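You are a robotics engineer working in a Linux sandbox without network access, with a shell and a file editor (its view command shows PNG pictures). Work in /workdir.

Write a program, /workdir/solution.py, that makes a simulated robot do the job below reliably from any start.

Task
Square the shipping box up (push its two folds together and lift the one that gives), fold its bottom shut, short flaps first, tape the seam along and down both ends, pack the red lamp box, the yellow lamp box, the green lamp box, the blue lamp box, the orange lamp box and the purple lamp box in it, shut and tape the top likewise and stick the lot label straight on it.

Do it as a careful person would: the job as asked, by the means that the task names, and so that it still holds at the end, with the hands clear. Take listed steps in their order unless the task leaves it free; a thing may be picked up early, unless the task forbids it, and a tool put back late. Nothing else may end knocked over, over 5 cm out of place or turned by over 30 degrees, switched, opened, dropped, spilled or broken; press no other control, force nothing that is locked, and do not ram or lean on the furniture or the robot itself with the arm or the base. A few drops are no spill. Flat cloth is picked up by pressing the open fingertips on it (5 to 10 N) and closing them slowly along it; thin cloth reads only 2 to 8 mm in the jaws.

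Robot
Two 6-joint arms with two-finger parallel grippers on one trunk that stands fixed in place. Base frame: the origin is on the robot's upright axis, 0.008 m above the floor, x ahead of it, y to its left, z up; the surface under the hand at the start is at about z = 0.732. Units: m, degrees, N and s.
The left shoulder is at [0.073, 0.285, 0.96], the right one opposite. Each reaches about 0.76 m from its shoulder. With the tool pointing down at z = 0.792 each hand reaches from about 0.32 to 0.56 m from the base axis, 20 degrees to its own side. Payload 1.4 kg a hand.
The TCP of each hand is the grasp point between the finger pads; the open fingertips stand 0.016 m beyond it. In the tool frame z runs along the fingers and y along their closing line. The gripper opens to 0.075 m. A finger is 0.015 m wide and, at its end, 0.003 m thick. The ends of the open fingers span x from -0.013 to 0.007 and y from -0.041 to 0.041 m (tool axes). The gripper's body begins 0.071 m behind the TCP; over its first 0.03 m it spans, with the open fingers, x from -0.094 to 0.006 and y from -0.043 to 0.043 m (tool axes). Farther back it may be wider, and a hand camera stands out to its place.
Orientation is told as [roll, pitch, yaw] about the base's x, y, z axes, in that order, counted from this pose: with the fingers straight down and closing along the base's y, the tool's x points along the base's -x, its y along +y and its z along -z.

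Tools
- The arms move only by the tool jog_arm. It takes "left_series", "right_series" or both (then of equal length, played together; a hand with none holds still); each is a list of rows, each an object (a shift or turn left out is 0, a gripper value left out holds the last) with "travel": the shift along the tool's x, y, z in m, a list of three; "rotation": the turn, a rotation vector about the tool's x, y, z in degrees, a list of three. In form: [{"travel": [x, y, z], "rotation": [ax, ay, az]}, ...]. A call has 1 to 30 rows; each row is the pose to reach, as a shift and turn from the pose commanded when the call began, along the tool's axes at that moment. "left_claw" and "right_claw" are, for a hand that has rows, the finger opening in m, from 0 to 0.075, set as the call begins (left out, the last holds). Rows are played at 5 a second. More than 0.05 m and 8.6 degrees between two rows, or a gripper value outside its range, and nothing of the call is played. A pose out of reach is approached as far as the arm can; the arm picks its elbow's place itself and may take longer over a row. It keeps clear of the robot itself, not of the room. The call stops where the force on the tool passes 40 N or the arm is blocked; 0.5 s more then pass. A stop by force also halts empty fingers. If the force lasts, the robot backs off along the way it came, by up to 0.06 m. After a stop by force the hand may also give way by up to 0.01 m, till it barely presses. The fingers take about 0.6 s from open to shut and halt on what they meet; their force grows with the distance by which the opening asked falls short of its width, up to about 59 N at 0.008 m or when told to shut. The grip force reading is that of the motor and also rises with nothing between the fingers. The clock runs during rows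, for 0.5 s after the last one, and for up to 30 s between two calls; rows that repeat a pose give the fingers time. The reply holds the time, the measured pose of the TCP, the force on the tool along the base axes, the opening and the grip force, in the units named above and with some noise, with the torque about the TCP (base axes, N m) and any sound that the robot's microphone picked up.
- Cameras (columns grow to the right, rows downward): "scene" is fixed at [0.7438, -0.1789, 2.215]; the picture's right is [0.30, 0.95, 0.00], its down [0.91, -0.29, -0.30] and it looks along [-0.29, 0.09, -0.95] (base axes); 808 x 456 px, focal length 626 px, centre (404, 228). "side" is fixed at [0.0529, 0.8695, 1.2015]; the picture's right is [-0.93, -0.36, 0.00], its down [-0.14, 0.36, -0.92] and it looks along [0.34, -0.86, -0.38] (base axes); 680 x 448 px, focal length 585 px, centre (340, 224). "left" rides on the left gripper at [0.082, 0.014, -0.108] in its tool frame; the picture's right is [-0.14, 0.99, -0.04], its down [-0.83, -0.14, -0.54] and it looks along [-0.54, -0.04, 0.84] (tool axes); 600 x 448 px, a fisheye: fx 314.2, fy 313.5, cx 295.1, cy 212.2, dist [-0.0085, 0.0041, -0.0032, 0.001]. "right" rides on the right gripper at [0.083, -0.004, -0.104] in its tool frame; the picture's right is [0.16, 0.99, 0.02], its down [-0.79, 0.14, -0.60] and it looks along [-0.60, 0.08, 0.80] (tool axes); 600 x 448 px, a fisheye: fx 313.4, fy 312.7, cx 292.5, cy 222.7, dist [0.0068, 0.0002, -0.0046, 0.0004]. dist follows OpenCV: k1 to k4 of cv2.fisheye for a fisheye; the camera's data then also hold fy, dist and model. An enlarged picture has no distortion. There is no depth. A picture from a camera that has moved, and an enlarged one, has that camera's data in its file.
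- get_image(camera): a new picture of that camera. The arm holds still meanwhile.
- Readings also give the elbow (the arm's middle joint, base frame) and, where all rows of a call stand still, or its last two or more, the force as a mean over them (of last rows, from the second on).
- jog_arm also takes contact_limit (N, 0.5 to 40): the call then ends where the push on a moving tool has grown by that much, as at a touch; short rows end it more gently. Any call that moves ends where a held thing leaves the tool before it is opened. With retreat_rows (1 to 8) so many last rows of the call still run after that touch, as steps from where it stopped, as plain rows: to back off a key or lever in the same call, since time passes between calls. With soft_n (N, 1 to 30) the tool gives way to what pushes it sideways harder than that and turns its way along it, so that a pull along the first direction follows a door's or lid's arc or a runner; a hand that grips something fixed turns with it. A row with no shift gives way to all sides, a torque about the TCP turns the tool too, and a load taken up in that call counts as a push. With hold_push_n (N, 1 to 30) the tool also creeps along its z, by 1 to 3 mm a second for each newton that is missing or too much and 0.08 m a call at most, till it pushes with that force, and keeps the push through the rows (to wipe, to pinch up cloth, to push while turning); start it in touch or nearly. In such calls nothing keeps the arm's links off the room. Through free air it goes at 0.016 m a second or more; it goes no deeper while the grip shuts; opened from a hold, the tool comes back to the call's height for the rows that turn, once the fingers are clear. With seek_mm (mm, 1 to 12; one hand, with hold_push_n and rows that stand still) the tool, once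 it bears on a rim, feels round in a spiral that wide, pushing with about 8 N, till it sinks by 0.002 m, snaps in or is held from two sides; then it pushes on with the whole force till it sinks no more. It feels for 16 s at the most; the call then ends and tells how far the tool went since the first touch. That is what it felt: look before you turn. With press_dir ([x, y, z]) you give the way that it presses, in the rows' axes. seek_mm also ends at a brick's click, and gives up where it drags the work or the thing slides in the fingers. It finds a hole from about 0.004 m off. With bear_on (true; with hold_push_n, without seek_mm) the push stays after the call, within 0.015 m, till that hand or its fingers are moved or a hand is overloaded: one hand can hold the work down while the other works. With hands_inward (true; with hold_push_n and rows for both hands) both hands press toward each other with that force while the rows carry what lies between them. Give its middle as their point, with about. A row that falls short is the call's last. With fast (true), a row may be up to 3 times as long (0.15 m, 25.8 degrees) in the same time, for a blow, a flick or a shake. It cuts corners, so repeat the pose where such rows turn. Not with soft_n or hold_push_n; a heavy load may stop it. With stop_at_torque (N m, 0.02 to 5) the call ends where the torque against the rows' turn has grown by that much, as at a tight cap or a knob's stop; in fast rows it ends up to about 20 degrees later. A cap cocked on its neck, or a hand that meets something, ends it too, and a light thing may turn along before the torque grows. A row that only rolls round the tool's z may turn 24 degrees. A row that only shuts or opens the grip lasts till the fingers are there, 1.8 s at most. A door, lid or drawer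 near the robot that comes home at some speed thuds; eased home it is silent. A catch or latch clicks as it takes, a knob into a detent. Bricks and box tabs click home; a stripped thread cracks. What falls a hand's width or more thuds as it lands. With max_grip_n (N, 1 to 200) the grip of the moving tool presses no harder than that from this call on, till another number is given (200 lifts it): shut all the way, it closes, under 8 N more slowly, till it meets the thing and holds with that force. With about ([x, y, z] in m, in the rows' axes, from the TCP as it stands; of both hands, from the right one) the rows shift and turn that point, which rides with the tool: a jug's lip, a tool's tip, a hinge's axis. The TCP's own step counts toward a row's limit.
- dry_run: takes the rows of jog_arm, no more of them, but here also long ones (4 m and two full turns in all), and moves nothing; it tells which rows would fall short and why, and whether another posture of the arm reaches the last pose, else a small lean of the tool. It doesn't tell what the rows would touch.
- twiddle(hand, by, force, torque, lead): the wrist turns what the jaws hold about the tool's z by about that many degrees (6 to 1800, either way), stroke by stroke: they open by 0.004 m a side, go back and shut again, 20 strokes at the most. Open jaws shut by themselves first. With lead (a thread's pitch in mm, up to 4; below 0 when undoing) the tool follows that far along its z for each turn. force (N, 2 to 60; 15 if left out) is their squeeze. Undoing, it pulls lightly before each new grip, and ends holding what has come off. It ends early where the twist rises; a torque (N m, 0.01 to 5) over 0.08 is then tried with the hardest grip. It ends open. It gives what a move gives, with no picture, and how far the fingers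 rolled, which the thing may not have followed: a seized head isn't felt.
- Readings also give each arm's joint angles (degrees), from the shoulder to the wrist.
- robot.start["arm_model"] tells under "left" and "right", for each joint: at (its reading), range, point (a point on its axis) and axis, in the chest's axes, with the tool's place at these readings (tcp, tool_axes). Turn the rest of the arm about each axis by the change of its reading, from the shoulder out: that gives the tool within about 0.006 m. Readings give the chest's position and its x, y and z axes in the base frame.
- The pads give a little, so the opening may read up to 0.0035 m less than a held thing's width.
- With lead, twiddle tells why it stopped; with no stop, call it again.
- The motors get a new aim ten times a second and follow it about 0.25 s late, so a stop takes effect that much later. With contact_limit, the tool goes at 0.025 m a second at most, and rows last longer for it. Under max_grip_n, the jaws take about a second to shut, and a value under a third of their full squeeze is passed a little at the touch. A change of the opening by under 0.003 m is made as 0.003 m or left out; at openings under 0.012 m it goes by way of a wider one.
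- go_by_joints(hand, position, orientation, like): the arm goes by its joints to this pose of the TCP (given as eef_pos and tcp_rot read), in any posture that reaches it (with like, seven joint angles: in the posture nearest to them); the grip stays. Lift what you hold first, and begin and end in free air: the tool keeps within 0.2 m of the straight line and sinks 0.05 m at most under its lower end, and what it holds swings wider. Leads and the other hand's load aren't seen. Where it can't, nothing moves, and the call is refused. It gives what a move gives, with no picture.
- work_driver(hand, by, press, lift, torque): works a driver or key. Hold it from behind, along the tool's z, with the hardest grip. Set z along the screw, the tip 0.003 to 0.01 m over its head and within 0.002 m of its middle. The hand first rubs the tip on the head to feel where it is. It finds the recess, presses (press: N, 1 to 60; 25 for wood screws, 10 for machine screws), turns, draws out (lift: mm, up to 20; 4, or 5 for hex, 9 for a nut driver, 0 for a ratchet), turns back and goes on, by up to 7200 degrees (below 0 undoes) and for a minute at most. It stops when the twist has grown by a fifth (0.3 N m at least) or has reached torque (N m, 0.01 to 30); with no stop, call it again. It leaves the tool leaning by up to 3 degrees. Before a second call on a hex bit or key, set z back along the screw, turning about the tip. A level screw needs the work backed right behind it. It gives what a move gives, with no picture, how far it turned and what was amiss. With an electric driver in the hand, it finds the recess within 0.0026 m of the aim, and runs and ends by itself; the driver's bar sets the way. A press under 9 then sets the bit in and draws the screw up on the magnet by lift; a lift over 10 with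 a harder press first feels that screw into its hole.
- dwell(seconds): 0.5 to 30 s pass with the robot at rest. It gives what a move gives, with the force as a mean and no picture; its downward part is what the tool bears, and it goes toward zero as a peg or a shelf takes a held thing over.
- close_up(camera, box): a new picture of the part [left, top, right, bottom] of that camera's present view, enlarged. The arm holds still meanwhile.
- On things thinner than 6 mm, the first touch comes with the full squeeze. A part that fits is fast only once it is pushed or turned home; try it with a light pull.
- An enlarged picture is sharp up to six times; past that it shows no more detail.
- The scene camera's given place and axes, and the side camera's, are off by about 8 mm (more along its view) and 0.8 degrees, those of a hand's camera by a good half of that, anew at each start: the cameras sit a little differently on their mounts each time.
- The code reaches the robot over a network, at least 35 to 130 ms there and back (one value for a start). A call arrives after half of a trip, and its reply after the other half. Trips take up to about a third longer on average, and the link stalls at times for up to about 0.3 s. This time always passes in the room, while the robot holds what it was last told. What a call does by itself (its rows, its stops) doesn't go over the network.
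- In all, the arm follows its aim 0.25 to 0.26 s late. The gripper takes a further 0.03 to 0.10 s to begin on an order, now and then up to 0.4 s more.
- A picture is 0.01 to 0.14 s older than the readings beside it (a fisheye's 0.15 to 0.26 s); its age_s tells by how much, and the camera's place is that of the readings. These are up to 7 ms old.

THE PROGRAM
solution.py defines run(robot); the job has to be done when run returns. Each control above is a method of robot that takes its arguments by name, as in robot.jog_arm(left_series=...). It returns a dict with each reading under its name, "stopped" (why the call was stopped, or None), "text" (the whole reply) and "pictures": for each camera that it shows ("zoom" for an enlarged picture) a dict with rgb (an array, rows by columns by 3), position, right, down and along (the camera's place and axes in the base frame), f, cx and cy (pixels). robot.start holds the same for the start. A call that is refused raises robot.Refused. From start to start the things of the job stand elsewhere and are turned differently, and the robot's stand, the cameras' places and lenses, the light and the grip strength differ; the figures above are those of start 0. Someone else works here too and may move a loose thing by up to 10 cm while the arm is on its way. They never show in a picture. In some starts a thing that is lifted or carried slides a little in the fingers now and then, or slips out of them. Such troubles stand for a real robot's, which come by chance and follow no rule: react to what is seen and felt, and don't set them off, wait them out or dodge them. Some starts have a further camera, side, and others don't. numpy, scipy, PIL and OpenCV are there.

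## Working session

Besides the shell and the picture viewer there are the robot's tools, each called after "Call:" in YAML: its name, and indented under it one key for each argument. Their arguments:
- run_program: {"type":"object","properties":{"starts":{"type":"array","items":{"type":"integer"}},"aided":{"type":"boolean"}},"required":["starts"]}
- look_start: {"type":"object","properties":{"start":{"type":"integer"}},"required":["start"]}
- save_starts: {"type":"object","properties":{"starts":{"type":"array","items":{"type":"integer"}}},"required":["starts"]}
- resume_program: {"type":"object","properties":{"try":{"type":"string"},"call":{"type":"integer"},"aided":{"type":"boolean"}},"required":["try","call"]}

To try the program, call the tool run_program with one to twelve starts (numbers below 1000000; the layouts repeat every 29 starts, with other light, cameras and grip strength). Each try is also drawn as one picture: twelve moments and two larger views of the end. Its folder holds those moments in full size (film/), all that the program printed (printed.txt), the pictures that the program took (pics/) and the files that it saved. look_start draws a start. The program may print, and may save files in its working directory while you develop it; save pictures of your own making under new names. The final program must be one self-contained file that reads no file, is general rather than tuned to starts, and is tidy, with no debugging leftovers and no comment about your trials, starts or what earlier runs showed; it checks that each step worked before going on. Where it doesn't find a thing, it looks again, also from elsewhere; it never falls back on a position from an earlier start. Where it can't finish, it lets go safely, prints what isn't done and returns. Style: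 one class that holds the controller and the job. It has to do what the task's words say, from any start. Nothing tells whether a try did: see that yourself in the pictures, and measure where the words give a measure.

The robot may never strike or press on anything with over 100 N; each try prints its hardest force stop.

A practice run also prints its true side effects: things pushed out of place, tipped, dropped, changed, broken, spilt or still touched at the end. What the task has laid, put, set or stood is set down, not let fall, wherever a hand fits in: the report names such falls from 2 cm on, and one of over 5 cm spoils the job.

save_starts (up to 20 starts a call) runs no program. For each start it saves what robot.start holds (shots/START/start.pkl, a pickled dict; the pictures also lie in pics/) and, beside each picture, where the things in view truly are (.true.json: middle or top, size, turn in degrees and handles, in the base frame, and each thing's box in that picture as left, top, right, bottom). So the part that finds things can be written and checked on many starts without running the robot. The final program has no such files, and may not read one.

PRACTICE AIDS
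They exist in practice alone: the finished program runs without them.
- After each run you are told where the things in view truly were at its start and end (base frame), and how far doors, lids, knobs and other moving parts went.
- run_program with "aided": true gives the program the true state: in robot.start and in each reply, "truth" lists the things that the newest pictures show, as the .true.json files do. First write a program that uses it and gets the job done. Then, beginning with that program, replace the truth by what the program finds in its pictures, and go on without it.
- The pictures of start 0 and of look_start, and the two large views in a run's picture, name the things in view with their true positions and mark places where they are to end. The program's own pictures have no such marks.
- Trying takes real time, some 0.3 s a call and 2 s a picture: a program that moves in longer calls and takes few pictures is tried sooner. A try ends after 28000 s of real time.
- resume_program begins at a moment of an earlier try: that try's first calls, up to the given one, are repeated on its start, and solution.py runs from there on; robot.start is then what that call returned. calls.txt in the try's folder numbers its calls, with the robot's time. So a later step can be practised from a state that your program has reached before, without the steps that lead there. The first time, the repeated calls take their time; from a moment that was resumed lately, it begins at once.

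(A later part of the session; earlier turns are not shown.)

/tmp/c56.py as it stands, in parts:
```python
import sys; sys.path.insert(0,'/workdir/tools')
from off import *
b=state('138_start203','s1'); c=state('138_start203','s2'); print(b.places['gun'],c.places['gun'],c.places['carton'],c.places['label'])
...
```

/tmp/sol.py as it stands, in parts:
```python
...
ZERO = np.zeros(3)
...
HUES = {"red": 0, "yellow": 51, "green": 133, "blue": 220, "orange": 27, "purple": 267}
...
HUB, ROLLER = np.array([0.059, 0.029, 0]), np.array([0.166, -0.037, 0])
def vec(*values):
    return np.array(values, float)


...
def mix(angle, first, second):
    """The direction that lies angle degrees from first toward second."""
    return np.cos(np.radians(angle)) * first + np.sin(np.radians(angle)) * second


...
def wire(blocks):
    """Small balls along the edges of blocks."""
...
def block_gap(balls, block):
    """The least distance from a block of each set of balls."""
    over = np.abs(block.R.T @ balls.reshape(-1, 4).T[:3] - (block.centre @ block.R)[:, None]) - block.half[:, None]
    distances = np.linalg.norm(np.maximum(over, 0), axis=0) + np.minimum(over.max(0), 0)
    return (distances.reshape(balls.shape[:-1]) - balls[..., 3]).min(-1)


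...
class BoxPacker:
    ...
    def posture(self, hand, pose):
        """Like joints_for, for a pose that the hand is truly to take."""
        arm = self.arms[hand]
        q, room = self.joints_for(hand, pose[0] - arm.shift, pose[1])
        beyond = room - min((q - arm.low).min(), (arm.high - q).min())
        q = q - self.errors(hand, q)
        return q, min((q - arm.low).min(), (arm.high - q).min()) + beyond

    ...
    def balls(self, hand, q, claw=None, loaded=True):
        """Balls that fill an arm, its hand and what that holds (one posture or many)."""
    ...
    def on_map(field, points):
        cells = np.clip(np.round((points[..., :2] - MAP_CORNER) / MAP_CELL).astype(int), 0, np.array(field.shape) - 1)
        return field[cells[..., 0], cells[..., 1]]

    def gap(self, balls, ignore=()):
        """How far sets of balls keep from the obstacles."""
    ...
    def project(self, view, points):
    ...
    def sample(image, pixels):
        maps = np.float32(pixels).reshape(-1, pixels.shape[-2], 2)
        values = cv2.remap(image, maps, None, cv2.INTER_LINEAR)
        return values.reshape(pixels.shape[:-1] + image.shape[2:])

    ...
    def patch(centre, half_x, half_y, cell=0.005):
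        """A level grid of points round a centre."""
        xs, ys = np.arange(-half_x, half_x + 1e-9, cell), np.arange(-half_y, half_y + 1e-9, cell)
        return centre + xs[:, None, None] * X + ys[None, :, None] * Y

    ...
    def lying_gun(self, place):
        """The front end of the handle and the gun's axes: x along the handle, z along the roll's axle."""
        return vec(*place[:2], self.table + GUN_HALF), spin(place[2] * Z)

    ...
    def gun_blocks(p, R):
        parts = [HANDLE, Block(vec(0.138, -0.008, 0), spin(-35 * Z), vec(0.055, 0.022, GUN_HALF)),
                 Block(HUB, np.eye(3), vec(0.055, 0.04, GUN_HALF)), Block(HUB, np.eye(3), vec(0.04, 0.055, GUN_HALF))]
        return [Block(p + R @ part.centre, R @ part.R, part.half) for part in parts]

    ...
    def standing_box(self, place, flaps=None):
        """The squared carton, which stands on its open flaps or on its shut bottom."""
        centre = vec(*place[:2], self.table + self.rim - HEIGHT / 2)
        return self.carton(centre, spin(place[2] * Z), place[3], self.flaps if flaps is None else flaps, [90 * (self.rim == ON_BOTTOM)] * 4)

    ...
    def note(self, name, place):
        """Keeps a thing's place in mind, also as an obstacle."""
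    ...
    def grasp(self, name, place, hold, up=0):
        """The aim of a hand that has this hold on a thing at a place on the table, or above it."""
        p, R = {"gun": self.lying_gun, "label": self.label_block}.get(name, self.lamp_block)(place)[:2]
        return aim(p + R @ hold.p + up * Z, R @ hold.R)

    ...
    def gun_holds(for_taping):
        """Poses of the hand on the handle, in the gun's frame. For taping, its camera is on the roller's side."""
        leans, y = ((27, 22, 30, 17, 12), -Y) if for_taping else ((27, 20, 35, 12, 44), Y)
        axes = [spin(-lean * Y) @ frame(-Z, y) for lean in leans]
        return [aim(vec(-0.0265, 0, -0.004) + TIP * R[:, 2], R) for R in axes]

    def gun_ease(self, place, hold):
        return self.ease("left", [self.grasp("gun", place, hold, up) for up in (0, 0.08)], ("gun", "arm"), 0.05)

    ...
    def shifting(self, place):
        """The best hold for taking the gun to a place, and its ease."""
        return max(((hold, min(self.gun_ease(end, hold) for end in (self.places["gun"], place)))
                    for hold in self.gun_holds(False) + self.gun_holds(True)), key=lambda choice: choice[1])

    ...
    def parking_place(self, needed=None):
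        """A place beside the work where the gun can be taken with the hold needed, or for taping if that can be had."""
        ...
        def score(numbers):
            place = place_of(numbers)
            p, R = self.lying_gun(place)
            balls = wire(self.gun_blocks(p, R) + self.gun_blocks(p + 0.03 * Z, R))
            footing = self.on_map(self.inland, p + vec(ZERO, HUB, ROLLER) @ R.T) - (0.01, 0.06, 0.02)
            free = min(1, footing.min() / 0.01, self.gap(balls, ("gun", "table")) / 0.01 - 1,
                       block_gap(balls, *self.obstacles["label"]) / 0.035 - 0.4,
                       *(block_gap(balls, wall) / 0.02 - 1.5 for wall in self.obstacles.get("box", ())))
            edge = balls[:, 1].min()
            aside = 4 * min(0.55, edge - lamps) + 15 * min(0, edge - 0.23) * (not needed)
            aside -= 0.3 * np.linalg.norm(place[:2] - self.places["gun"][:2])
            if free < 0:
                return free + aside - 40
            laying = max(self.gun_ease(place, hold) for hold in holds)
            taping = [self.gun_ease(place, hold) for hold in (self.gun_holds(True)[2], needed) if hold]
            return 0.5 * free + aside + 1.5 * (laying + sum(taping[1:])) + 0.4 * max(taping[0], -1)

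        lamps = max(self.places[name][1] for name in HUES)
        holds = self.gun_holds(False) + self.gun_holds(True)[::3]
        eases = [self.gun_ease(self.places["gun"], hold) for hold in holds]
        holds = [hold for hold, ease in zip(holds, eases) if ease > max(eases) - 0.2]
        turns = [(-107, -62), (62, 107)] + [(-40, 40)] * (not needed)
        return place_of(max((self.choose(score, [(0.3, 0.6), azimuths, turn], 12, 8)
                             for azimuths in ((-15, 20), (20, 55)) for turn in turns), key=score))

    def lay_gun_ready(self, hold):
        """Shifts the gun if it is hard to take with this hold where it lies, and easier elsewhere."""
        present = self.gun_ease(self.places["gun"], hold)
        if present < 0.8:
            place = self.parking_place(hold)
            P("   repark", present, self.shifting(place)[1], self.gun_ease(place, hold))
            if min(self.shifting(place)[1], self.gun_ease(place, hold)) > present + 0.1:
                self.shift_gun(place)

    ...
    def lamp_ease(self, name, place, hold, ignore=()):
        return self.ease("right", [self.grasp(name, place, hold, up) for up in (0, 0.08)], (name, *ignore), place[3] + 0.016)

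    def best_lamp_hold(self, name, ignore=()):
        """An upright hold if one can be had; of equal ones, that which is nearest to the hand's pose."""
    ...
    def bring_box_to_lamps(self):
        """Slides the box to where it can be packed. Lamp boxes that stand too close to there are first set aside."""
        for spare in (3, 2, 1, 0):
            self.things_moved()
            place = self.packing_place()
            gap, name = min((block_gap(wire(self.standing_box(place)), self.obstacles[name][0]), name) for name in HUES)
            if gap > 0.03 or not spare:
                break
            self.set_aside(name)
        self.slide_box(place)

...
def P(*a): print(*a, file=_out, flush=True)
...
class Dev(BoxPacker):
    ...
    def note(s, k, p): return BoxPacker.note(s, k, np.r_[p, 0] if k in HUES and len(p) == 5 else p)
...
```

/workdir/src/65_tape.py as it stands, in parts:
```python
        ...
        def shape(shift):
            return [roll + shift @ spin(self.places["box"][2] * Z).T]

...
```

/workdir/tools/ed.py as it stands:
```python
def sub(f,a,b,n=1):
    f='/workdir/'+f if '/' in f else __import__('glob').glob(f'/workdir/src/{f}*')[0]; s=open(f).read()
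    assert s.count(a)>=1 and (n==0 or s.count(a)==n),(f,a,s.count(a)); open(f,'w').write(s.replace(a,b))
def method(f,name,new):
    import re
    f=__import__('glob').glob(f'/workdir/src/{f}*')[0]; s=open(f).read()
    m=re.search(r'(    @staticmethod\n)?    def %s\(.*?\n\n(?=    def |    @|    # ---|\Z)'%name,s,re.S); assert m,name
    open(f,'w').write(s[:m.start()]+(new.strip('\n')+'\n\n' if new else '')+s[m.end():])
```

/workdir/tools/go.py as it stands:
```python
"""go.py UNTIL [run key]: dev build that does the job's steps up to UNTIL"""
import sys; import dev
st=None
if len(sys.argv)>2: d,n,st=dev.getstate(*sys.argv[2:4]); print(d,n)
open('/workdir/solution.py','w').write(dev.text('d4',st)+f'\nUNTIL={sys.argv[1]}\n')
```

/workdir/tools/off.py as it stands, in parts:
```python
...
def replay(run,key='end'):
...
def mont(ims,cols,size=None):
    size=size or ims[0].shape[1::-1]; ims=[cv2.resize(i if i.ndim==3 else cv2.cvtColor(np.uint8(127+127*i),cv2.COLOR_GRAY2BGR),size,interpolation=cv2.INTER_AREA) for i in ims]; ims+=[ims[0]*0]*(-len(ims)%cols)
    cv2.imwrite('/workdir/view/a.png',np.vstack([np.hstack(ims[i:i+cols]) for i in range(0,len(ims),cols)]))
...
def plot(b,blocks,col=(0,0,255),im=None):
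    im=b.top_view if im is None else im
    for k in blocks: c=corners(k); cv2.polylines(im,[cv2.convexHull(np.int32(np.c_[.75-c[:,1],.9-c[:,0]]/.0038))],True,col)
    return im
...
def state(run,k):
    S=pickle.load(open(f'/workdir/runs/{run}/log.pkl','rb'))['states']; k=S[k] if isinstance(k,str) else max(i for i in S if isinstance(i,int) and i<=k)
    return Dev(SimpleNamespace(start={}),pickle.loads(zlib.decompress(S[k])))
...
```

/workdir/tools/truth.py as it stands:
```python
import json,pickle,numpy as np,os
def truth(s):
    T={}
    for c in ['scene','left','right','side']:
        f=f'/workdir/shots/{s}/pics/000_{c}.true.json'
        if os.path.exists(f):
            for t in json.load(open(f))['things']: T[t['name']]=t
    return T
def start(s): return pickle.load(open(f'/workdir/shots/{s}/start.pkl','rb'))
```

```bash
cd /workdir; cat /tmp/c56.py; cat > /tmp/e3.py <<'E'
import sys; sys.path[:0]=['/workdir/tools']
from off import *
run=sys.argv[1]; n=int(sys.argv[2])
b0,V=replay(run); b=state(run,n)
v=[v for v in V if v.watched=='scene' and v.n<=82][-1]
for v in V:
    if v.watched=='scene' and v.n<=82 and v.rgb.shape[1]>700: pass
G=b.patch(vec(.5,0,b.table),.4,.75,.0038)
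def top(v): return b.sample(v.rgb,b.project(v,G))[::-1,::-1,::-1].copy()
vs=[v for v in V if v.watched=='scene' and v.n<=82]; v=max(vs[-12:],key=lambda v:(top(v).sum(2)>0).sum())
b.top_view=top(v)
for k,bl in b.obstacles.items():
    if k!='table': plot(b,bl)
ims=[b.top_view]
for f,h in b.clutter: ims.append(np.clip(b.on_map(f,G)[::-1,::-1]*20-1,-1,1)); print(h)
ims.append(np.clip(b.on_map(b.inland,G)[::-1,::-1]*20-1,-1,1))
mont(ims,2,(790,422)); print(b.places['gun'],b.places['label'],b.places['box'],b.home)
E
./py /tmp/e3.py 139_start217 182
```

```text
import sys; sys.path.insert(0,'/workdir/tools')
from off import *
b=state('138_start203','s1'); c=state('138_start203','s2'); print(b.places['gun'],c.places['gun'],c.places['carton'],c.places['label'])
e,V=replay('138_start203'); v=[v for v in V if v.camera=='scene' and v.n<10][0]
b.top_view=b.sample(v.rgb,b.project(v,b.patch(vec(.5,0,b.table),.4,.75,.0038)))[::-1,::-1,::-1].copy()
plot(b,c.obstacles['gun']); plot(b,c.obstacles['carton'],(0,255,0)); plot(b,c.obstacles['feeder'],(0,255,0))
P_=b.patch(vec(.5,0,b.table),.4,.75,.0038)[::-1,::-1]; im2=b.top_view.copy()
for f,h in b.clutter: im2[b.on_map(f,P_)<=0.001]=(0,0,255)
im2[b.on_map(b.inland,P_)<=0.001]//=3
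mont([b.top_view,im2],2,(790,422))
0.075
0.27
[ 0.4301  0.4582 23.7024] [  0.5014   0.3687 -84.2329   0.0751] [  0.4514   0.0447 -71.4187  87.3692] [ 0.4754  0.1703 -6.9325]
```

View /workdir/view/a.png

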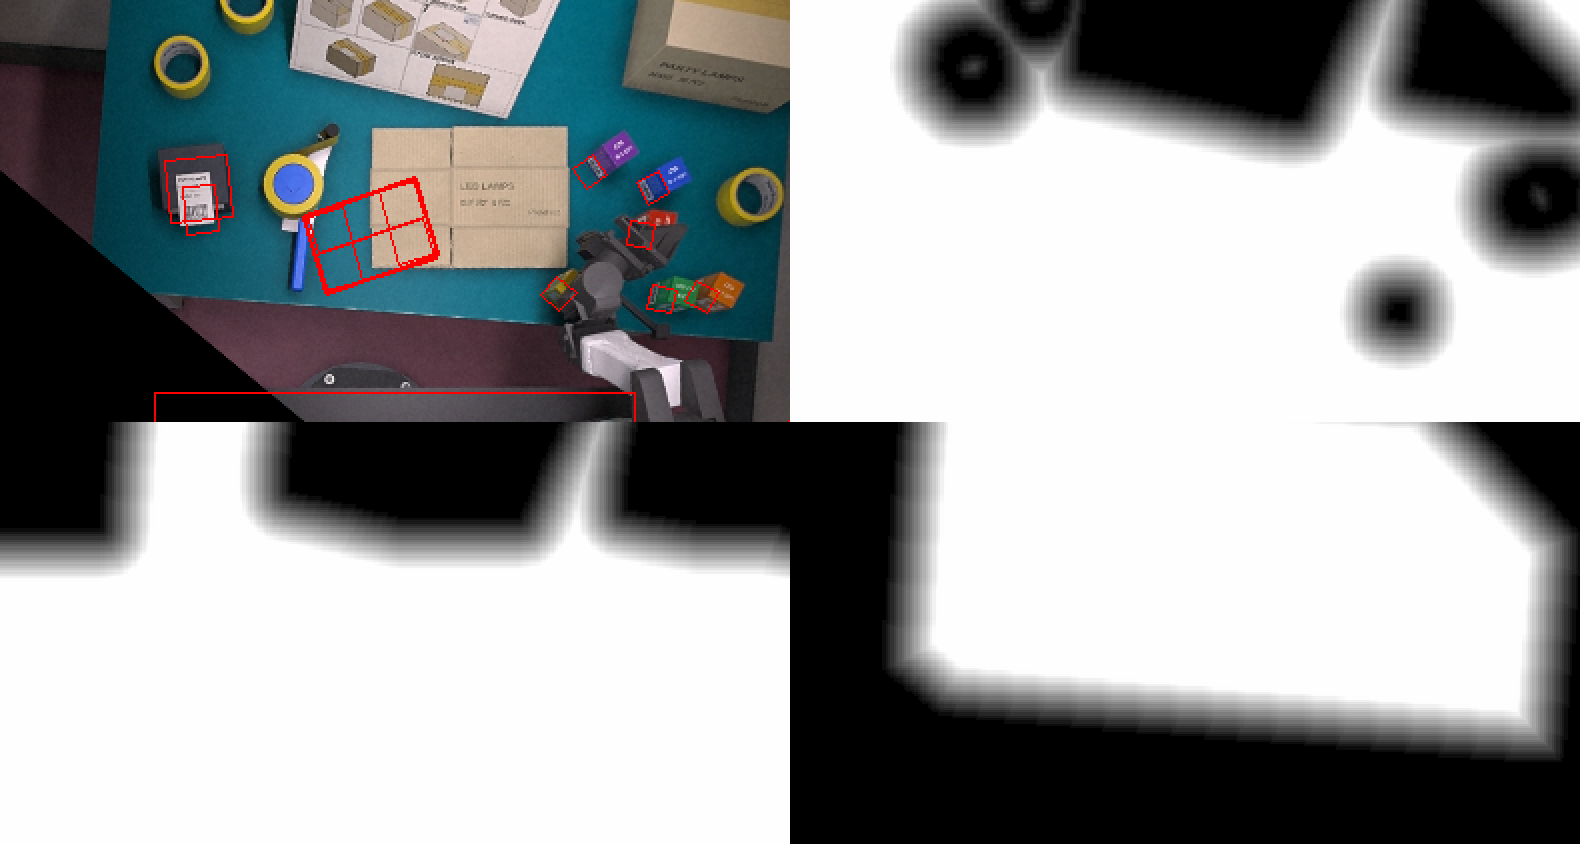

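```bash
cd /workdir && cat src/65_tape.py
```

```text
    # ------------------------------------------------------------------ taping

    def tape_strokes(self, hold, skew=0):
        """The ways of the gun's roller: up the right wall, along the seam, down the left wall, and away to cut.

        It is to lie flat on the end walls, which may stand askew.
        """
        def roller(along, up, lean, force=ZERO, across=0):
            R, point = spin(skew * (up < 0) * Z) @ frame(-Y, mix(lean, X, Z)), vec(along, across, up)
            return aim(point + R @ (hold.p - ROLLER), R @ hold.R, self.firmness * force, point)

        def astride(out, up, force=ZERO):
            inward = mix(45, -Z, -X)
            return aim(vec(LENGTH / 2 + BOARD + out, 0, up) + 0.015 * inward, frame(mix(28, inward, Y), X - Z) @ spin(180 * Z), force)

        def lifted(lean, *off):
            return shifted(self.bar(lean, 0, 0.01, 0.016, 16), vec(*off))

        steeper, end = (6, -0.05) if self.rim == ON_BOTTOM else (0, -0.058)  # the top's tape ends where the bottom's does
        return SimpleNamespace(
            across=[roller(-0.2, 0.07, 35), roller(0.15, 0.07, 32), roller(0.15, 0, 22)],
            start=[roller(0.145, -0.025, 14), roller(0.138, -0.044, 14), roller(0.126, -0.044, 14)],
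            up=[roller(0.114, up, 14, -7.5 * X) for up in (-0.044, end - 0.003, -0.008)],
            onto=[roller(0.127, 0.004, 15), roller(0.118, 0.027, 16)],
            press=[roller(0.09, 0.025, 11), roller(0.087, 0.013, 10)]
            + [roller(along, 0.013, 10, -10 * Z) for along in (0.087, 0.087, 0.097, 0.097, 0.083)],
            onward=[roller(along, 0.013, 10, -10 * Z) for along in (0.072, 0.06)],
            along=[roller(along, 0.013, lean, -8 * Z) for along, lean in ((0.078, 18), (0.06, 22), (0.02, 28), (-0.09, 28))]
            + [roller(-0.09, 0.013, 42, -8 * Z)],
            over=[roller(-0.1, 0.013, 45, -7 * Z), roller(-0.106, 0.016, 48), roller(-0.138, 0.014, 50),
                  roller(-0.138, -0.01, 51), roller(-0.131, -0.025, 52)],
            down=[roller(-0.126, up, 52, 7.5 * X - pull * Z) for up, pull in ((-0.023, 0), (-0.014, 0), (-0.024, 1.5), (end, 1.5))],
            off=[roller(-0.126, end, 52), roller(-0.145, -0.053, 45), roller(-0.16, -0.055, 25)],
            cut=[roller(along, -0.06, 40, across=0.03) for along in (-0.18, -0.2, -0.22, -0.24)],
            hold=[self.bar(80, 19, swing=13)],
            give_way=[self.bar(82, 0, swing=16), lifted(84, 0, 0, 0), lifted(84 - steeper, -0.01, -0.115, 0),
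                      lifted(84 - 2 * steeper, 0.017, -0.124, -0.04)],
            hold_end=[astride(0.025, 0.03), astride(-0.001, 0.004), astride(-0.001, 0, -2 * X - 12 * Z)])

    def taping_ease(self, place, hold):
        """Like ease, for the left hand's reach to both ends and for the right arm's distance from it and from the trunk."""
        def commanded(hand, goal):
            arm, q = self.arms[hand], self.posture(hand, goal)[0]
            return self.balls(hand, q + self.give(hand, q, goal) - arm.offsets, 0.02, False) - (*arm.shift, 0)

        strokes = self.tape_strokes(hold)
        holding, aside, *aims = (self.on_box(goal, place) for goal in (
            strokes.hold[0], strokes.give_way[-1], strokes.start[1], *strokes.up[1:], strokes.press[2], strokes.down[-1]))
        room = min(self.room("left", goal) for goal in aims[1:])
        if room < -6:
            return room
        holder = commanded("right", holding)
        gaps = [ball_gap(commanded("left", goal), holder) for goal in aims[:4]]
        gaps.append(block_gap(commanded("right", aside)[8:], self.obstacles["robot"][0]) + 0.008)
        return min(1, (room + 3) / 12, (min(gaps) - 0.018) / 0.018)

    def work_place(self):
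        """Where the box can best be shut and taped."""
        def score(numbers):
            place = vec(*numbers, 90)
            lane = rod(*(self.on_box(aim(vec(along, 0, -0.06), DOWN), place).p for along in (-0.25, 0.16)), 0.03)
            free = min(1, self.gap(wire(self.standing_box(place)[::3]), apart) / 0.03, self.on_map(self.inland, place) / 0.02 - 4,
                       self.gap(lane, (*apart, "gun")) / 0.005)
            rooms = vec(*(self.room(hand, self.on_box(goal, place)) for hand, goal in hardest))
            taping = min(max(self.taping_ease(place + drift + spread, hold) for hold in self.gun_holds(True))
                         for spread in ((0.004, -0.005, 3, 0), (-0.004, 0.004, -3, 0)))
            return 2 * free + np.minimum(rooms / 10, 0.8).sum() + 2 * taping - np.abs(numbers - (0.435, 0.05, -72)) @ (2, 2, 0.005)

        strokes, apart = self.flap_strokes(), ("carton", "box", "table")
        drift = (-0.002, -0.01, 3, 0) if self.rim == ON_FLAPS else (0.001, -0.018, 9, 0)  # as the flaps are folded
        hardest = [("right", goal) for goal in (self.short_stroke(LEFT_FLAP)[-1], *strokes.both[2::4], strokes.hold[-1])]
        hardest += [("left", goal) for goal in (*self.short_stroke(RIGHT_FLAP)[2::6], strokes.front[3])]
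        return vec(*self.choose(score, [(0.41, 0.5), (-0.05, 0.14), (-88, -60)], 10, 6), 90)

    def nudge_box(self):
        """The right hand pushes the box back to the left, as far as the folding has shifted it out of the tape gun's reach."""
        def ease(by):
            shifts = (vec(*(by + spread) * mix(place[2], X, Y), 0) for spread in (-0.004, 0.004))
            return min(0.3, *(max(self.taping_ease(place - shift, hold) for hold in self.gun_holds(True)) for shift in shifts))

        for _ in range(3):
            place = self.places["box"]
            by = max((0, 0.012, 0.02, 0.03, 0.04), key=lambda by: ease(by) - 20 * by)
            P("   nudge", by, round(ease(0), 2), round(ease(by), 2))
            if not by:
                return
            steps = (0, 0.03), (0, 0.008), (0, 0), (3, 0), (6, 0), (9, 0), (9, -by), (9, -by), (5, -by), (0, -by), (0, 0.03 - by)
            first, *way = (self.end_aims(place, 0, 0.09, *step)["right"] for step in steps)
            self.travel("right", first, 0)
            self.move({"right": way}, 0.006)
            self.follow_box()
            self.short("nudged")

    def unroll(self, ways):
        """Like work. It tells how often tape was heard to come off the roll, and 0 if it was heard to part."""
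        before = len(self.heard)
        self.work(ways, 0.006)
        return self.heard[before:].count("rip") * ("snap" not in self.heard[before:])

    def roller_miss(self):
        """How far the roller stands from its aim, along the box's axes."""
        arm, pose = self.arms["left"], self.pose("left")
        return (pose.p - arm.goal.p + (pose.R - arm.goal.R) @ arm.load.point) @ spin(self.places["box"][2] * Z)

    def roller_height(self):
        pose = self.pose("left")
        return (pose.p + pose.R @ self.arms["left"].load.point)[2] - self.table - self.rim

    def aligned_strokes(self, up=0):
        """The strokes for the present hold: shifted up, and across the seam by what the scene camera sees the roll stand off."""
        def shape(shift):
            return [roll + shift @ spin(self.places["box"][2] * Z).T]

        load, pose = self.arms["left"].load, self.pose("left")
        rim, R = HUB + 0.0545 * mix(np.arange(0, 360, 15)[:, None], X, Y), pose.R @ load.hold.R.T
        roll = pose.p + (np.vstack([rim - 0.024 * Z, rim + 0.024 * Z]) - load.hold.p) @ R.T
        view = self.look("scene", self.patch(roll.mean(0), 0.12, 0.12, 0.12).reshape(-1, 3))
        view.watched = "left"
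        shift, met = self.fit([view], [self.only_hue(view, "yellow")], shape, ZERO, (0.008, 0.008, 0.002), (24, 12, 5))
        P("   roll", (1000 * shift).round(1), round(met, 2), "up", round(1000 * up, 1))
        hold = shifted(load.hold, 1.4 * shift[1] * (met > 0.3) * Z + up * R[2])
        load.point = (ROLLER - hold.p) @ hold.R
        return self.tape_strokes(hold, self.places["box"][3] - 90)

    def roll_on_wall(self, way, holding):
        """Presses the roller on while the right hand backs the box, and rolls it along the wall where that is felt to be.

        It tells whether the tape was heard to stick well down the wall.
        """
        def ramp(goal, shares):
            self.work({"left": [Aim(*goal[:2], share * goal.force, share * goal.moment) for share in shares],
                       "right": [holding._replace(force=holding.force - 0.67 * share * goal.force * X) for share in shares]},
                      claws={"right": min(0.06, self.arms["right"].claw + 0.0035)})  # so that the fingers don't wedge on the box

        ramp(way[0], (0.15, 0.3, 0.3, 0.5, 0.65, 0.8, 1, 1))
        P("   press", (1000 * self.roller_miss()).round(), (1000 * (self.pose("right").p - self.arms["right"].goal.p) @ spin(self.places["box"][2] * Z)).round(), self.heard.count("rip"))
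        place, stuck = self.places["box"], False
        felt = vec(*self.roller_miss()[0] * mix(place[2], X, Y), 0)
        self.note("box", place + felt)
        for goal in self.between({"left": way}, 0.0105, 6, {"left": way[0]})["left"]:
            before = self.roller_height()
            if self.unroll({"left": [goal]}) and (before + self.roller_height()) / 2 < -0.028:
                stuck = True
        ramp(way[-1], (0.8, 0.6, 0.4, 0.2, 0))
        self.note("box", place + felt / 2)
        return stuck

    def bring_gun(self, hold):
        """Brings the gun across the box. If it has slid in the fingers, it is laid down again, and this tells False."""
        if not self.arms["left"].load:
            self.lay_gun_ready(hold)
            if not self.take_gun(hold):
                return False
            across = self.tape_strokes(self.arms["left"].load.hold).across
            self.travel("left", self.on_box(across[0]))
            self.work({"left": across}, 0.03)
        seated = alike(self.present_hold(), self.arms["left"].load.first_hold, 0.004, 4)
        if not seated:
            self.take_gun_back()
        return seated

    def take_gun_back(self):
        self.work({"left": self.tape_strokes(self.arms["left"].load.hold).across[1::-1]}, 0.03)
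        self.set_down("left", self.places["gun"], 0.05)

    def tape_right_end(self, hold):
        """Starts the tape on the right wall and rolls it over the edge. It tells whether the tape stuck all the way."""
        self.insist(partial(self.bring_gun, hold), "the tape gun doesn't stay seated in the fingers", 5)
        strokes, aside = self.aligned_strokes(), 0
        self.work({"left": strokes.start})
        if self.roll_on_wall(strokes.up, strokes.hold[-1]):
            cuts = self.heard.count("snap")
            self.work({"left": strokes.onto}, 0.006)
            for across in (0, 0.004, -0.004):
                stuck = any(self.unroll({"left": [goal._replace(p=goal.p + (across - aside) * Y) for goal in way]})
                            for way in (strokes.press, strokes.onward[:1], strokes.onward[1:]))
                _, aside, above = self.roller_miss()
                if stuck and above > -0.012 and self.heard.count("snap") == cuts:
                    return strokes
            self.work({"left": strokes.press[1::-1]})
        self.work({"left": [shifted(strokes.across[1], 0.04 * Z), strokes.across[2]]}, 0.015)
        self.follow_box()
        self.firmness = min(1.4, self.firmness + 0.2)
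        P("   AGAIN: right end")
        return None

    def tape_left_end(self):
        """Rolls the tape from the seam's end down the left wall. It tells whether the tape stuck."""
        for spare in (2, 1, 0):
            self.present_hold()
            strokes = self.aligned_strokes(np.clip(1.3 * (self.roller_height() - 0.0065), -0.005, 0.008))
            self.work({"left": strokes.over})
            stuck = self.roll_on_wall(strokes.down, strokes.hold_end[-1])
            if stuck or not spare:
                return stuck
            P("   AGAIN: left end")
            self.firmness = min(1.4, self.firmness + 0.2)
            self.work({"left": [strokes.off[1], *strokes.over[:0:-1], shifted(strokes.along[-1], 0.01 * (X + Z)), strokes.along[-1]]})

    def cut_tape(self, strokes):
        """Draws the gun off the left wall till its blade is heard to part the tape."""
        cuts = self.heard.count("snap")
        self.work({"left": strokes.off})
        for goal in strokes.cut:
            if self.heard.count("snap") == cuts:
                self.work({"left": [goal]})
        return self.heard.count("snap") > cuts

    def lay_strip(self):
        """Tapes the seam and both ends while the right hand holds the box. It tells whether the strip went on in one piece."""
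        def ease(hold):
            return 3 * self.taping_ease(self.places["box"], hold) + max(0, self.gun_ease(self.places["gun"], hold))

        self.stand_back("left")
        self.follow_box()
        hold = max(self.gun_holds(True), key=ease)
        P("   taping ease", self.taping_ease(self.places["box"], hold), hold.R[2, 2])
        P("   gun ease", self.gun_ease(self.places["gun"], hold))
        strokes = self.tape_strokes(hold)
        if np.linalg.norm(self.pose("right").p - self.on_box(strokes.hold[0]).p) > 0.06:
            self.travel("right", self.on_box(strokes.give_way[1]), 0.02)
        self.work({"right": strokes.hold})
        self.follow_box()
        strokes = self.tape_right_end(hold) or self.tape_right_end(hold)
        if not strokes:
            self.take_gun_back()
            return False
        cuts = self.heard.count("snap")
        self.work({"right": strokes.give_way}, 0.015)
        stuck = self.unroll({"left": strokes.along}) > 3
        self.follow_box()
        self.travel("right", self.on_box(strokes.hold_end[0]), 0.032)
        self.work({"right": strokes.hold_end})
        stuck &= self.tape_left_end()
        whole = self.heard[:-2].count("snap") == cuts
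        cut = self.cut_tape(strokes)
        self.work({"right": strokes.hold_end[::-1]}, claws={"right": 0.045})
        self.stand_back("right")
        self.set_down("left", self.places["gun"], 0.05)
        self.peek_ends()
        return stuck and whole and cut
```

```bash
cd /workdir && cat > /tmp/e4.py <<'E'
import sys; sys.path[:0]=['/workdir/tools']
from off import *
for r in sorted(glob.glob('/workdir/runs/1[23]*_start*')):
    n=int(r.split('start')[1])
    if n%29==14:
        try: print(r[-12:],[state(r.split('/')[-1],t).places['gun'].round(3) for t in ('s2','s6')],state(r.split('/')[-1],'s2').places['label'].round(3))
        except Exception as e: print(r,e)
b=state('139_start217',176); print(b.obstacles.keys())
need=b.gun_holds(True)[2]; out=[]
for rad in np.arange(.25,.62,.02):
  for az in range(-20,60,4):
    for turn in list(range(-130,-49,10))+list(range(50,131,10)):
        place=vec(*(b.arms["left"].base + rad * mix(az, X, Y))[:2], az + turn)
        p,R=b.lying_gun(place); balls = wire(b.gun_blocks(p, R) + b.gun_blocks(p + 0.03 * Z, R))
        foot=(b.on_map(b.inland, p + vec(ZERO, HUB, ROLLER) @ R.T) - (0.01, 0.06, 0.02))
        if foot.min()<-.02: continue
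        g=b.gap(balls,('gun','table'))
        if g<0: continue
        e=b.gun_ease(place,need)
        if e<-.5: continue
        l=block_gap(balls,*b.obstacles['label']); w=min(block_gap(balls,x) for x in b.obstacles['box'])
        out.append((min(foot.min(),g-.01,l-.014,w-.03),*place,turn,e,*foot,g,l,w))
np.set_printoptions(linewidth=200,precision=3,suppress=True)
print(np.array(sorted(out,reverse=True)[:14]))
E
./py /tmp/e4.py
```

```text
/120_start14 [array([  0.367,   0.525, -67.387]), array([  0.364,   0.529, -67.401])] [  0.502   0.366 -84.092   0.075]
131_start188 [array([  0.361,   0.524, -65.885]), array([  0.359,   0.522, -66.049])] [  0.498   0.367 -83.727   0.075]
/workdir/runs/139_start217 's6'
dict_keys(['robot', 'room', 'label', 'feeder', 'red', 'yellow', 'green', 'blue', 'orange', 'purple', 'table', 'gun', 'box'])
[[   0.012    0.589    0.149  -66.     -50.      -0.061    0.267    0.27     0.305    0.038    0.071    0.042]
 [   0.009    0.596    0.105  -70.     -50.      -0.138    0.275    0.28     0.305    0.019    0.113    0.044]
 [   0.008    0.608    0.143  -66.     -50.      -0.158    0.288    0.29     0.32     0.018    0.079    0.06 ]
 [   0.005    0.351    0.194   30.      50.       0.794    0.025    0.01     0.175    0.028    0.048    0.035]
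 [   0.       0.563    0.524  -46.     -70.       0.642    0.035    0.005    0.165    0.01     0.071    0.239]
 [   0.       0.402    0.373   62.      50.       0.951    0.06     0.006    0.052    0.012    0.014    0.113]
 [  -0.001    0.351    0.406  -80.    -100.       1.       0.005   -0.       0.005    0.013    0.013    0.067]
 [  -0.001    0.608    0.143  -76.     -60.       1.       0.288    0.28     0.29     0.02     0.079    0.029]
 [  -0.002    0.387    0.346   58.      50.       1.       0.045   -0.       0.089    0.011    0.012    0.098]
 [  -0.002    0.544    0.516  -36.     -60.       1.       0.045   -0.       0.155    0.008    0.065    0.25 ]
 [  -0.002    0.526    0.508  -26.     -50.      -0.013    0.05    -0.002    0.145    0.009    0.06     0.263]
 [  -0.002    0.339    0.38   -74.     -90.       1.      -0.      -0.002    0.012    0.021    0.021    0.042]
 [  -0.003    0.358    0.386  -84.    -100.       1.       0.019    0.008    0.001    0.011    0.011    0.049]
 [  -0.003    0.407    0.349   68.      60.       0.851    0.065    0.005    0.064    0.007    0.011    0.081]]
```

```bash
cd /workdir && cat > /tmp/p2.py <<'E'
import sys; sys.path[:0]=['/workdir/tools']
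from ed import *
sub('50','- (0.01, 0.06, 0.02)','- (0.005, 0.055, 0.012)')
sub('50','''            if free < 0:
                return free + aside - 40
''','''            if free < -1.5:
                return 6 * free + aside - 5
''')
sub('50','return 0.5 * free + aside + 1.5','return min(0.5 * free, 6 * free) + aside + 1.5')
sub('50','turns = [(-107, -62), (62, 107)]','turns = [(-108, -55), (55, 108)]')
sub('50','> present + 0.1:','> max(-1, present + 0.1):')
sub('75','''        """Slides the box to where it can be packed. Lamp boxes that stand too close to there are first set aside."""
        for spare''','''        """Slides the box to where it can be packed. Lamp boxes that it would crowd or cut off there are first set aside."""
        def free(name):
            walls, goal = self.standing_box(place), self.grasp(name, self.places[name], self.best_lamp_hold(name, (*HUES, "box")))
            arm = self.balls("right", self.posture("right", goal)[0], 0.06)
            way = min(block_gap(arm, wall) for wall in walls) if goal.R[2, 2] > -0.8 else 1
            return min(way + 0.01, block_gap(wire(walls), self.obstacles[name][0]))

        for spare''')
sub('75','''            gap, name = min((block_gap(wire(self.standing_box(place)), self.obstacles[name][0]), name) for name in HUES)
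            if gap > 0.03 or not spare:
''','''            name = min(HUES, key=free)
            P("   least free", name, free(name))
            if free(name) > 0.03 or not spare:
''')
E
./py /tmp/p2.py; cat > /tmp/e5.py <<'E'
import sys; sys.path[:0]=['/workdir/tools']
from off import *
np.set_printoptions(linewidth=200,precision=2,suppress=True)
def info(b,place):
    p,R=b.lying_gun(place); balls = wire(b.gun_blocks(p, R) + b.gun_blocks(p + 0.03 * Z, R))
    foot=(b.on_map(b.inland, p + vec(ZERO, HUB, ROLLER) @ R.T) - (0.005, 0.055, 0.012)).min()
    return f"{place} ft{1000*foot:.0f} g{1000*b.gap(balls,('gun','table')):.0f} lb{1000*block_gap(balls,*b.obstacles['label']):.0f} edge{balls[:,1].min():.2f} sh{b.shifting(place)[1]:.1f} tp{b.gun_ease(place,b.gun_holds(True)[2]):.1f}"
seen=set()
for r in sorted(glob.glob('/workdir/runs/13[1389]_start*'),reverse=True):
    n=int(r.split('start')[1]); r=r.split('/')[-1]
    if n%29 in seen or (n%29)%2!=int(sys.argv[1]): continue
    try: b=state(r,'s1'); c=state(r,'s5')
    except KeyError: continue
    seen.add(n%29); t=time.process_time(); p=b.parking_place(); s=f'{n} {info(b,p)} {time.process_time()-t:.0f}s'
    c.note('gun',p); need=c.gun_holds(True)[2]
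    if c.gun_ease(p,need)<.8: s+=' -> '+info(c,c.parking_place(need))
    print(s,flush=True)
E
(./py /tmp/e5.py 0 > /tmp/o0 2>&1 &  ./py /tmp/e5.py 1 > /tmp/o1 2>&1; wait); cat /tmp/o0 /tmp/o1
```

```text
221 [  0.38   0.43 -81.68] ft20 g39 lb50 edge0.23 sh1.0 tp1.0 15s
219 [ 0.57  0.55 89.31] ft78 g22 lb77 edge0.42 sh1.0 tp1.0 17s
217 [ 0.4   0.37 69.91] ft2 g16 lb16 edge0.24 sh1.0 tp1.0 12s
215 [  0.52   0.58 -29.48] ft20 g23 lb74 edge0.44 sh0.9 tp1.0 13s
203 [  0.46   0.59 -31.74] ft-0 g10 lb61 edge0.45 sh1.0 tp1.0 16s
211 [ 0.32  0.46 91.57] ft10 g50 lb50 edge0.33 sh1.0 tp1.0 18s
209 [  0.58   0.55 -36.21] ft25 g23 lb88 edge0.40 sh1.0 tp1.0 12s
207 [  0.34   0.51 -69.02] ft-0 g15 lb15 edge0.32 sh1.0 tp1.0 14s
205 [  0.37   0.43 -33.32] ft9 g22 lb44 edge0.29 sh1.0 tp1.0 15s
202 [ 0.28  0.5  56.35] ft10 g43 lb43 edge0.39 sh1.0 tp-8.0 14s -> [ 0.59  0.27 69.  ] ft207 g12 lb108 edge0.15 sh1.0 tp0.9
200 [  0.34   0.43 117.16] ft10 g50 lb50 edge0.31 sh1.0 tp1.0 16s
198 [ 0.32  0.5  94.44] ft10 g47 lb47 edge0.37 sh1.0 tp1.0 17s
196 [  0.45   0.7  -19.18] ft16 g27 lb81 edge0.59 sh1.0 tp1.0 14s
194 [0.46 0.41 6.54] ft13 g26 lb84 edge0.37 sh1.0 tp-10.8 13s -> [  0.34   0.41 -33.84] ft90 g25 lb57 edge0.27 sh1.0 tp1.0
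184 [  0.52   0.43 -71.42] ft280 g21 lb88 edge0.23 sh1.0 tp0.4 15s -> [ 0.54  0.35 69.1 ] ft244 g23 lb118 edge0.23 sh1.0 tp1.0
222 [ 0.59  0.37 72.12] ft83 g23 lb77 edge0.25 sh1.0 tp1.0 13s
220 [0.63 0.38 7.31] ft212 g33 lb88 edge0.34 sh1.0 tp-13.2 10s -> [ 0.62  0.32 61.01] ft209 g23 lb85 edge0.20 sh1.0 tp1.0
218 [ 0.49  0.4  70.62] ft5 g31 lb31 edge0.28 sh1.0 tp1.0 15s
216 [  0.37   0.51 126.63] ft10 g50 lb50 edge0.40 sh1.0 tp1.0 21s
214 [  0.52   0.63 -28.29] ft50 g22 lb76 edge0.50 sh0.9 tp1.0 16s
197 [  0.41   0.56 111.83] ft10 g51 lb51 edge0.44 sh1.0 tp1.0 21s
212 [  0.37   0.44 -34.91] ft11 g30 lb49 edge0.29 sh1.0 tp1.0 17s
210 [ 0.59  0.52 81.74] ft13 g20 lb81 edge0.39 sh1.0 tp1.0 15s
208 [  0.59   0.49 -43.77] ft30 g23 lb62 edge0.33 sh0.7 tp1.0 10s
206 [  0.4    0.44 125.43] ft35 g49 lb49 edge0.33 sh1.0 tp1.0 17s
204 [  0.52   0.58 -41.99] ft37 g23 lb80 edge0.43 sh1.0 tp1.0 13s
199 [0.52 0.39 8.1 ] ft235 g28 lb89 edge0.35 sh1.0 tp-11.7 14s -> [ 0.57  0.33 65.36] ft253 g25 lb107 edge0.20 sh1.0 tp1.0
201 [  0.49   0.6  -33.48] ft58 g25 lb79 edge0.46 sh1.0 tp1.0 16s
195 [  0.39   0.45 126.34] ft15 g48 lb51 edge0.34 sh1.0 tp1.0 18s
```

```bash
cd /workdir && cat > /tmp/e6.py <<'E'
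import sys; sys.path[:0]=['/workdir/tools']
from off import *
import off
seen=set()
class Stop(Exception): pass
for r in sorted(glob.glob('/workdir/runs/13[1389]_start*'),reverse=True):
    n=int(r.split('start')[1]); r=r.split('/')[-1]
    if n%29 in seen or (n%29)%2!=int(sys.argv[1]): continue
    try: b=state(r,'s7')
    except KeyError: continue
    seen.add(n%29); t=time.process_time(); L=[]; off.P=lambda *a:L.append(a)
    b.things_moved=lambda:0
    def sa(name):
        h=b.best_lamp_hold(name); L.append(('ASIDE',name,b.places[name][:2].round(2),round(b.lamp_ease(name,b.places[name],h),2),h.R[2,2].round(2))); raise Stop
    b.set_aside=sa; b.slide_box=lambda p:L.append(p.round(2))
    with suppress(Stop): b.bring_box_to_lamps()
    print(n,L[0][1],round(float(L[0][2]),3),*L[1],round(time.process_time()-t),flush=True)
E
(./py /tmp/e6.py 0 > /tmp/o0 2>&1 &  ./py /tmp/e6.py 1 > /tmp/o1 2>&1; wait); cat /tmp/o0 /tmp/o1
```

```text
221 green 0.093 0.42 0.02 -58.85 90.0 3
219 yellow 0.1 0.41 0.02 -60.52 90.0 3
215 red 0.125 0.41 0.04 -57.06 90.0 3
203 blue 0.172 0.38 0.04 -51.37 90.0 3
211 blue 0.137 0.39 0.01 -60.53 90.0 3
209 green 0.117 0.46 -0.04 -71.71 90.0 3
207 orange 0.016 ASIDE orange [ 0.43 -0.2 ] 1.0 -1.0 3
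205 green 0.153 0.43 0.03 -57.15 90.0 3
202 yellow 0.119 0.42 0.05 -53.46 90.0 3
200 red 0.15 0.42 0.05 -54.8 90.0 3
198 green 0.096 0.41 0.04 -54.16 90.0 3
196 red 0.114 0.45 0.01 -61.41 90.0 3
194 blue 0.076 0.41 0.03 -56.48 90.0 3
188 yellow 0.201 0.42 0.04 -53.67 90.0 3
184 red 0.117 0.39 0.02 -58.0 90.0 3
222 blue 0.164 0.41 0.03 -57.66 90.0 3
220 yellow 0.054 0.43 0.0 -57.59 90.0 3
218 purple 0.134 0.47 -0.01 -65.21 90.0 3
216 orange 0.122 0.4 0.03 -57.69 90.0 3
214 orange -0.013 ASIDE orange [ 0.62 -0.17] 1.0 -0.71 3
197 red 0.011 ASIDE red [ 0.73 -0.13] 1.0 -0.41 3
212 yellow 0.079 0.43 0.03 -61.92 90.0 3
210 yellow 0.085 0.43 0.04 -55.27 90.0 3
208 blue 0.166 0.45 -0.01 -60.19 90.0 3
206 yellow 0.149 0.41 0.05 -53.38 90.0 3
204 yellow 0.121 0.45 -0.01 -61.26 90.0 3
199 blue 0.109 0.42 0.01 -62.14 90.0 3
201 yellow 0.086 0.4 -0.03 -60.1 90.0 3
195 blue 0.098 0.43 0.03 -56.87 90.0 3
```

```bash
cd /workdir/tools && ../py go.py 19
```

```text
(no output)
```

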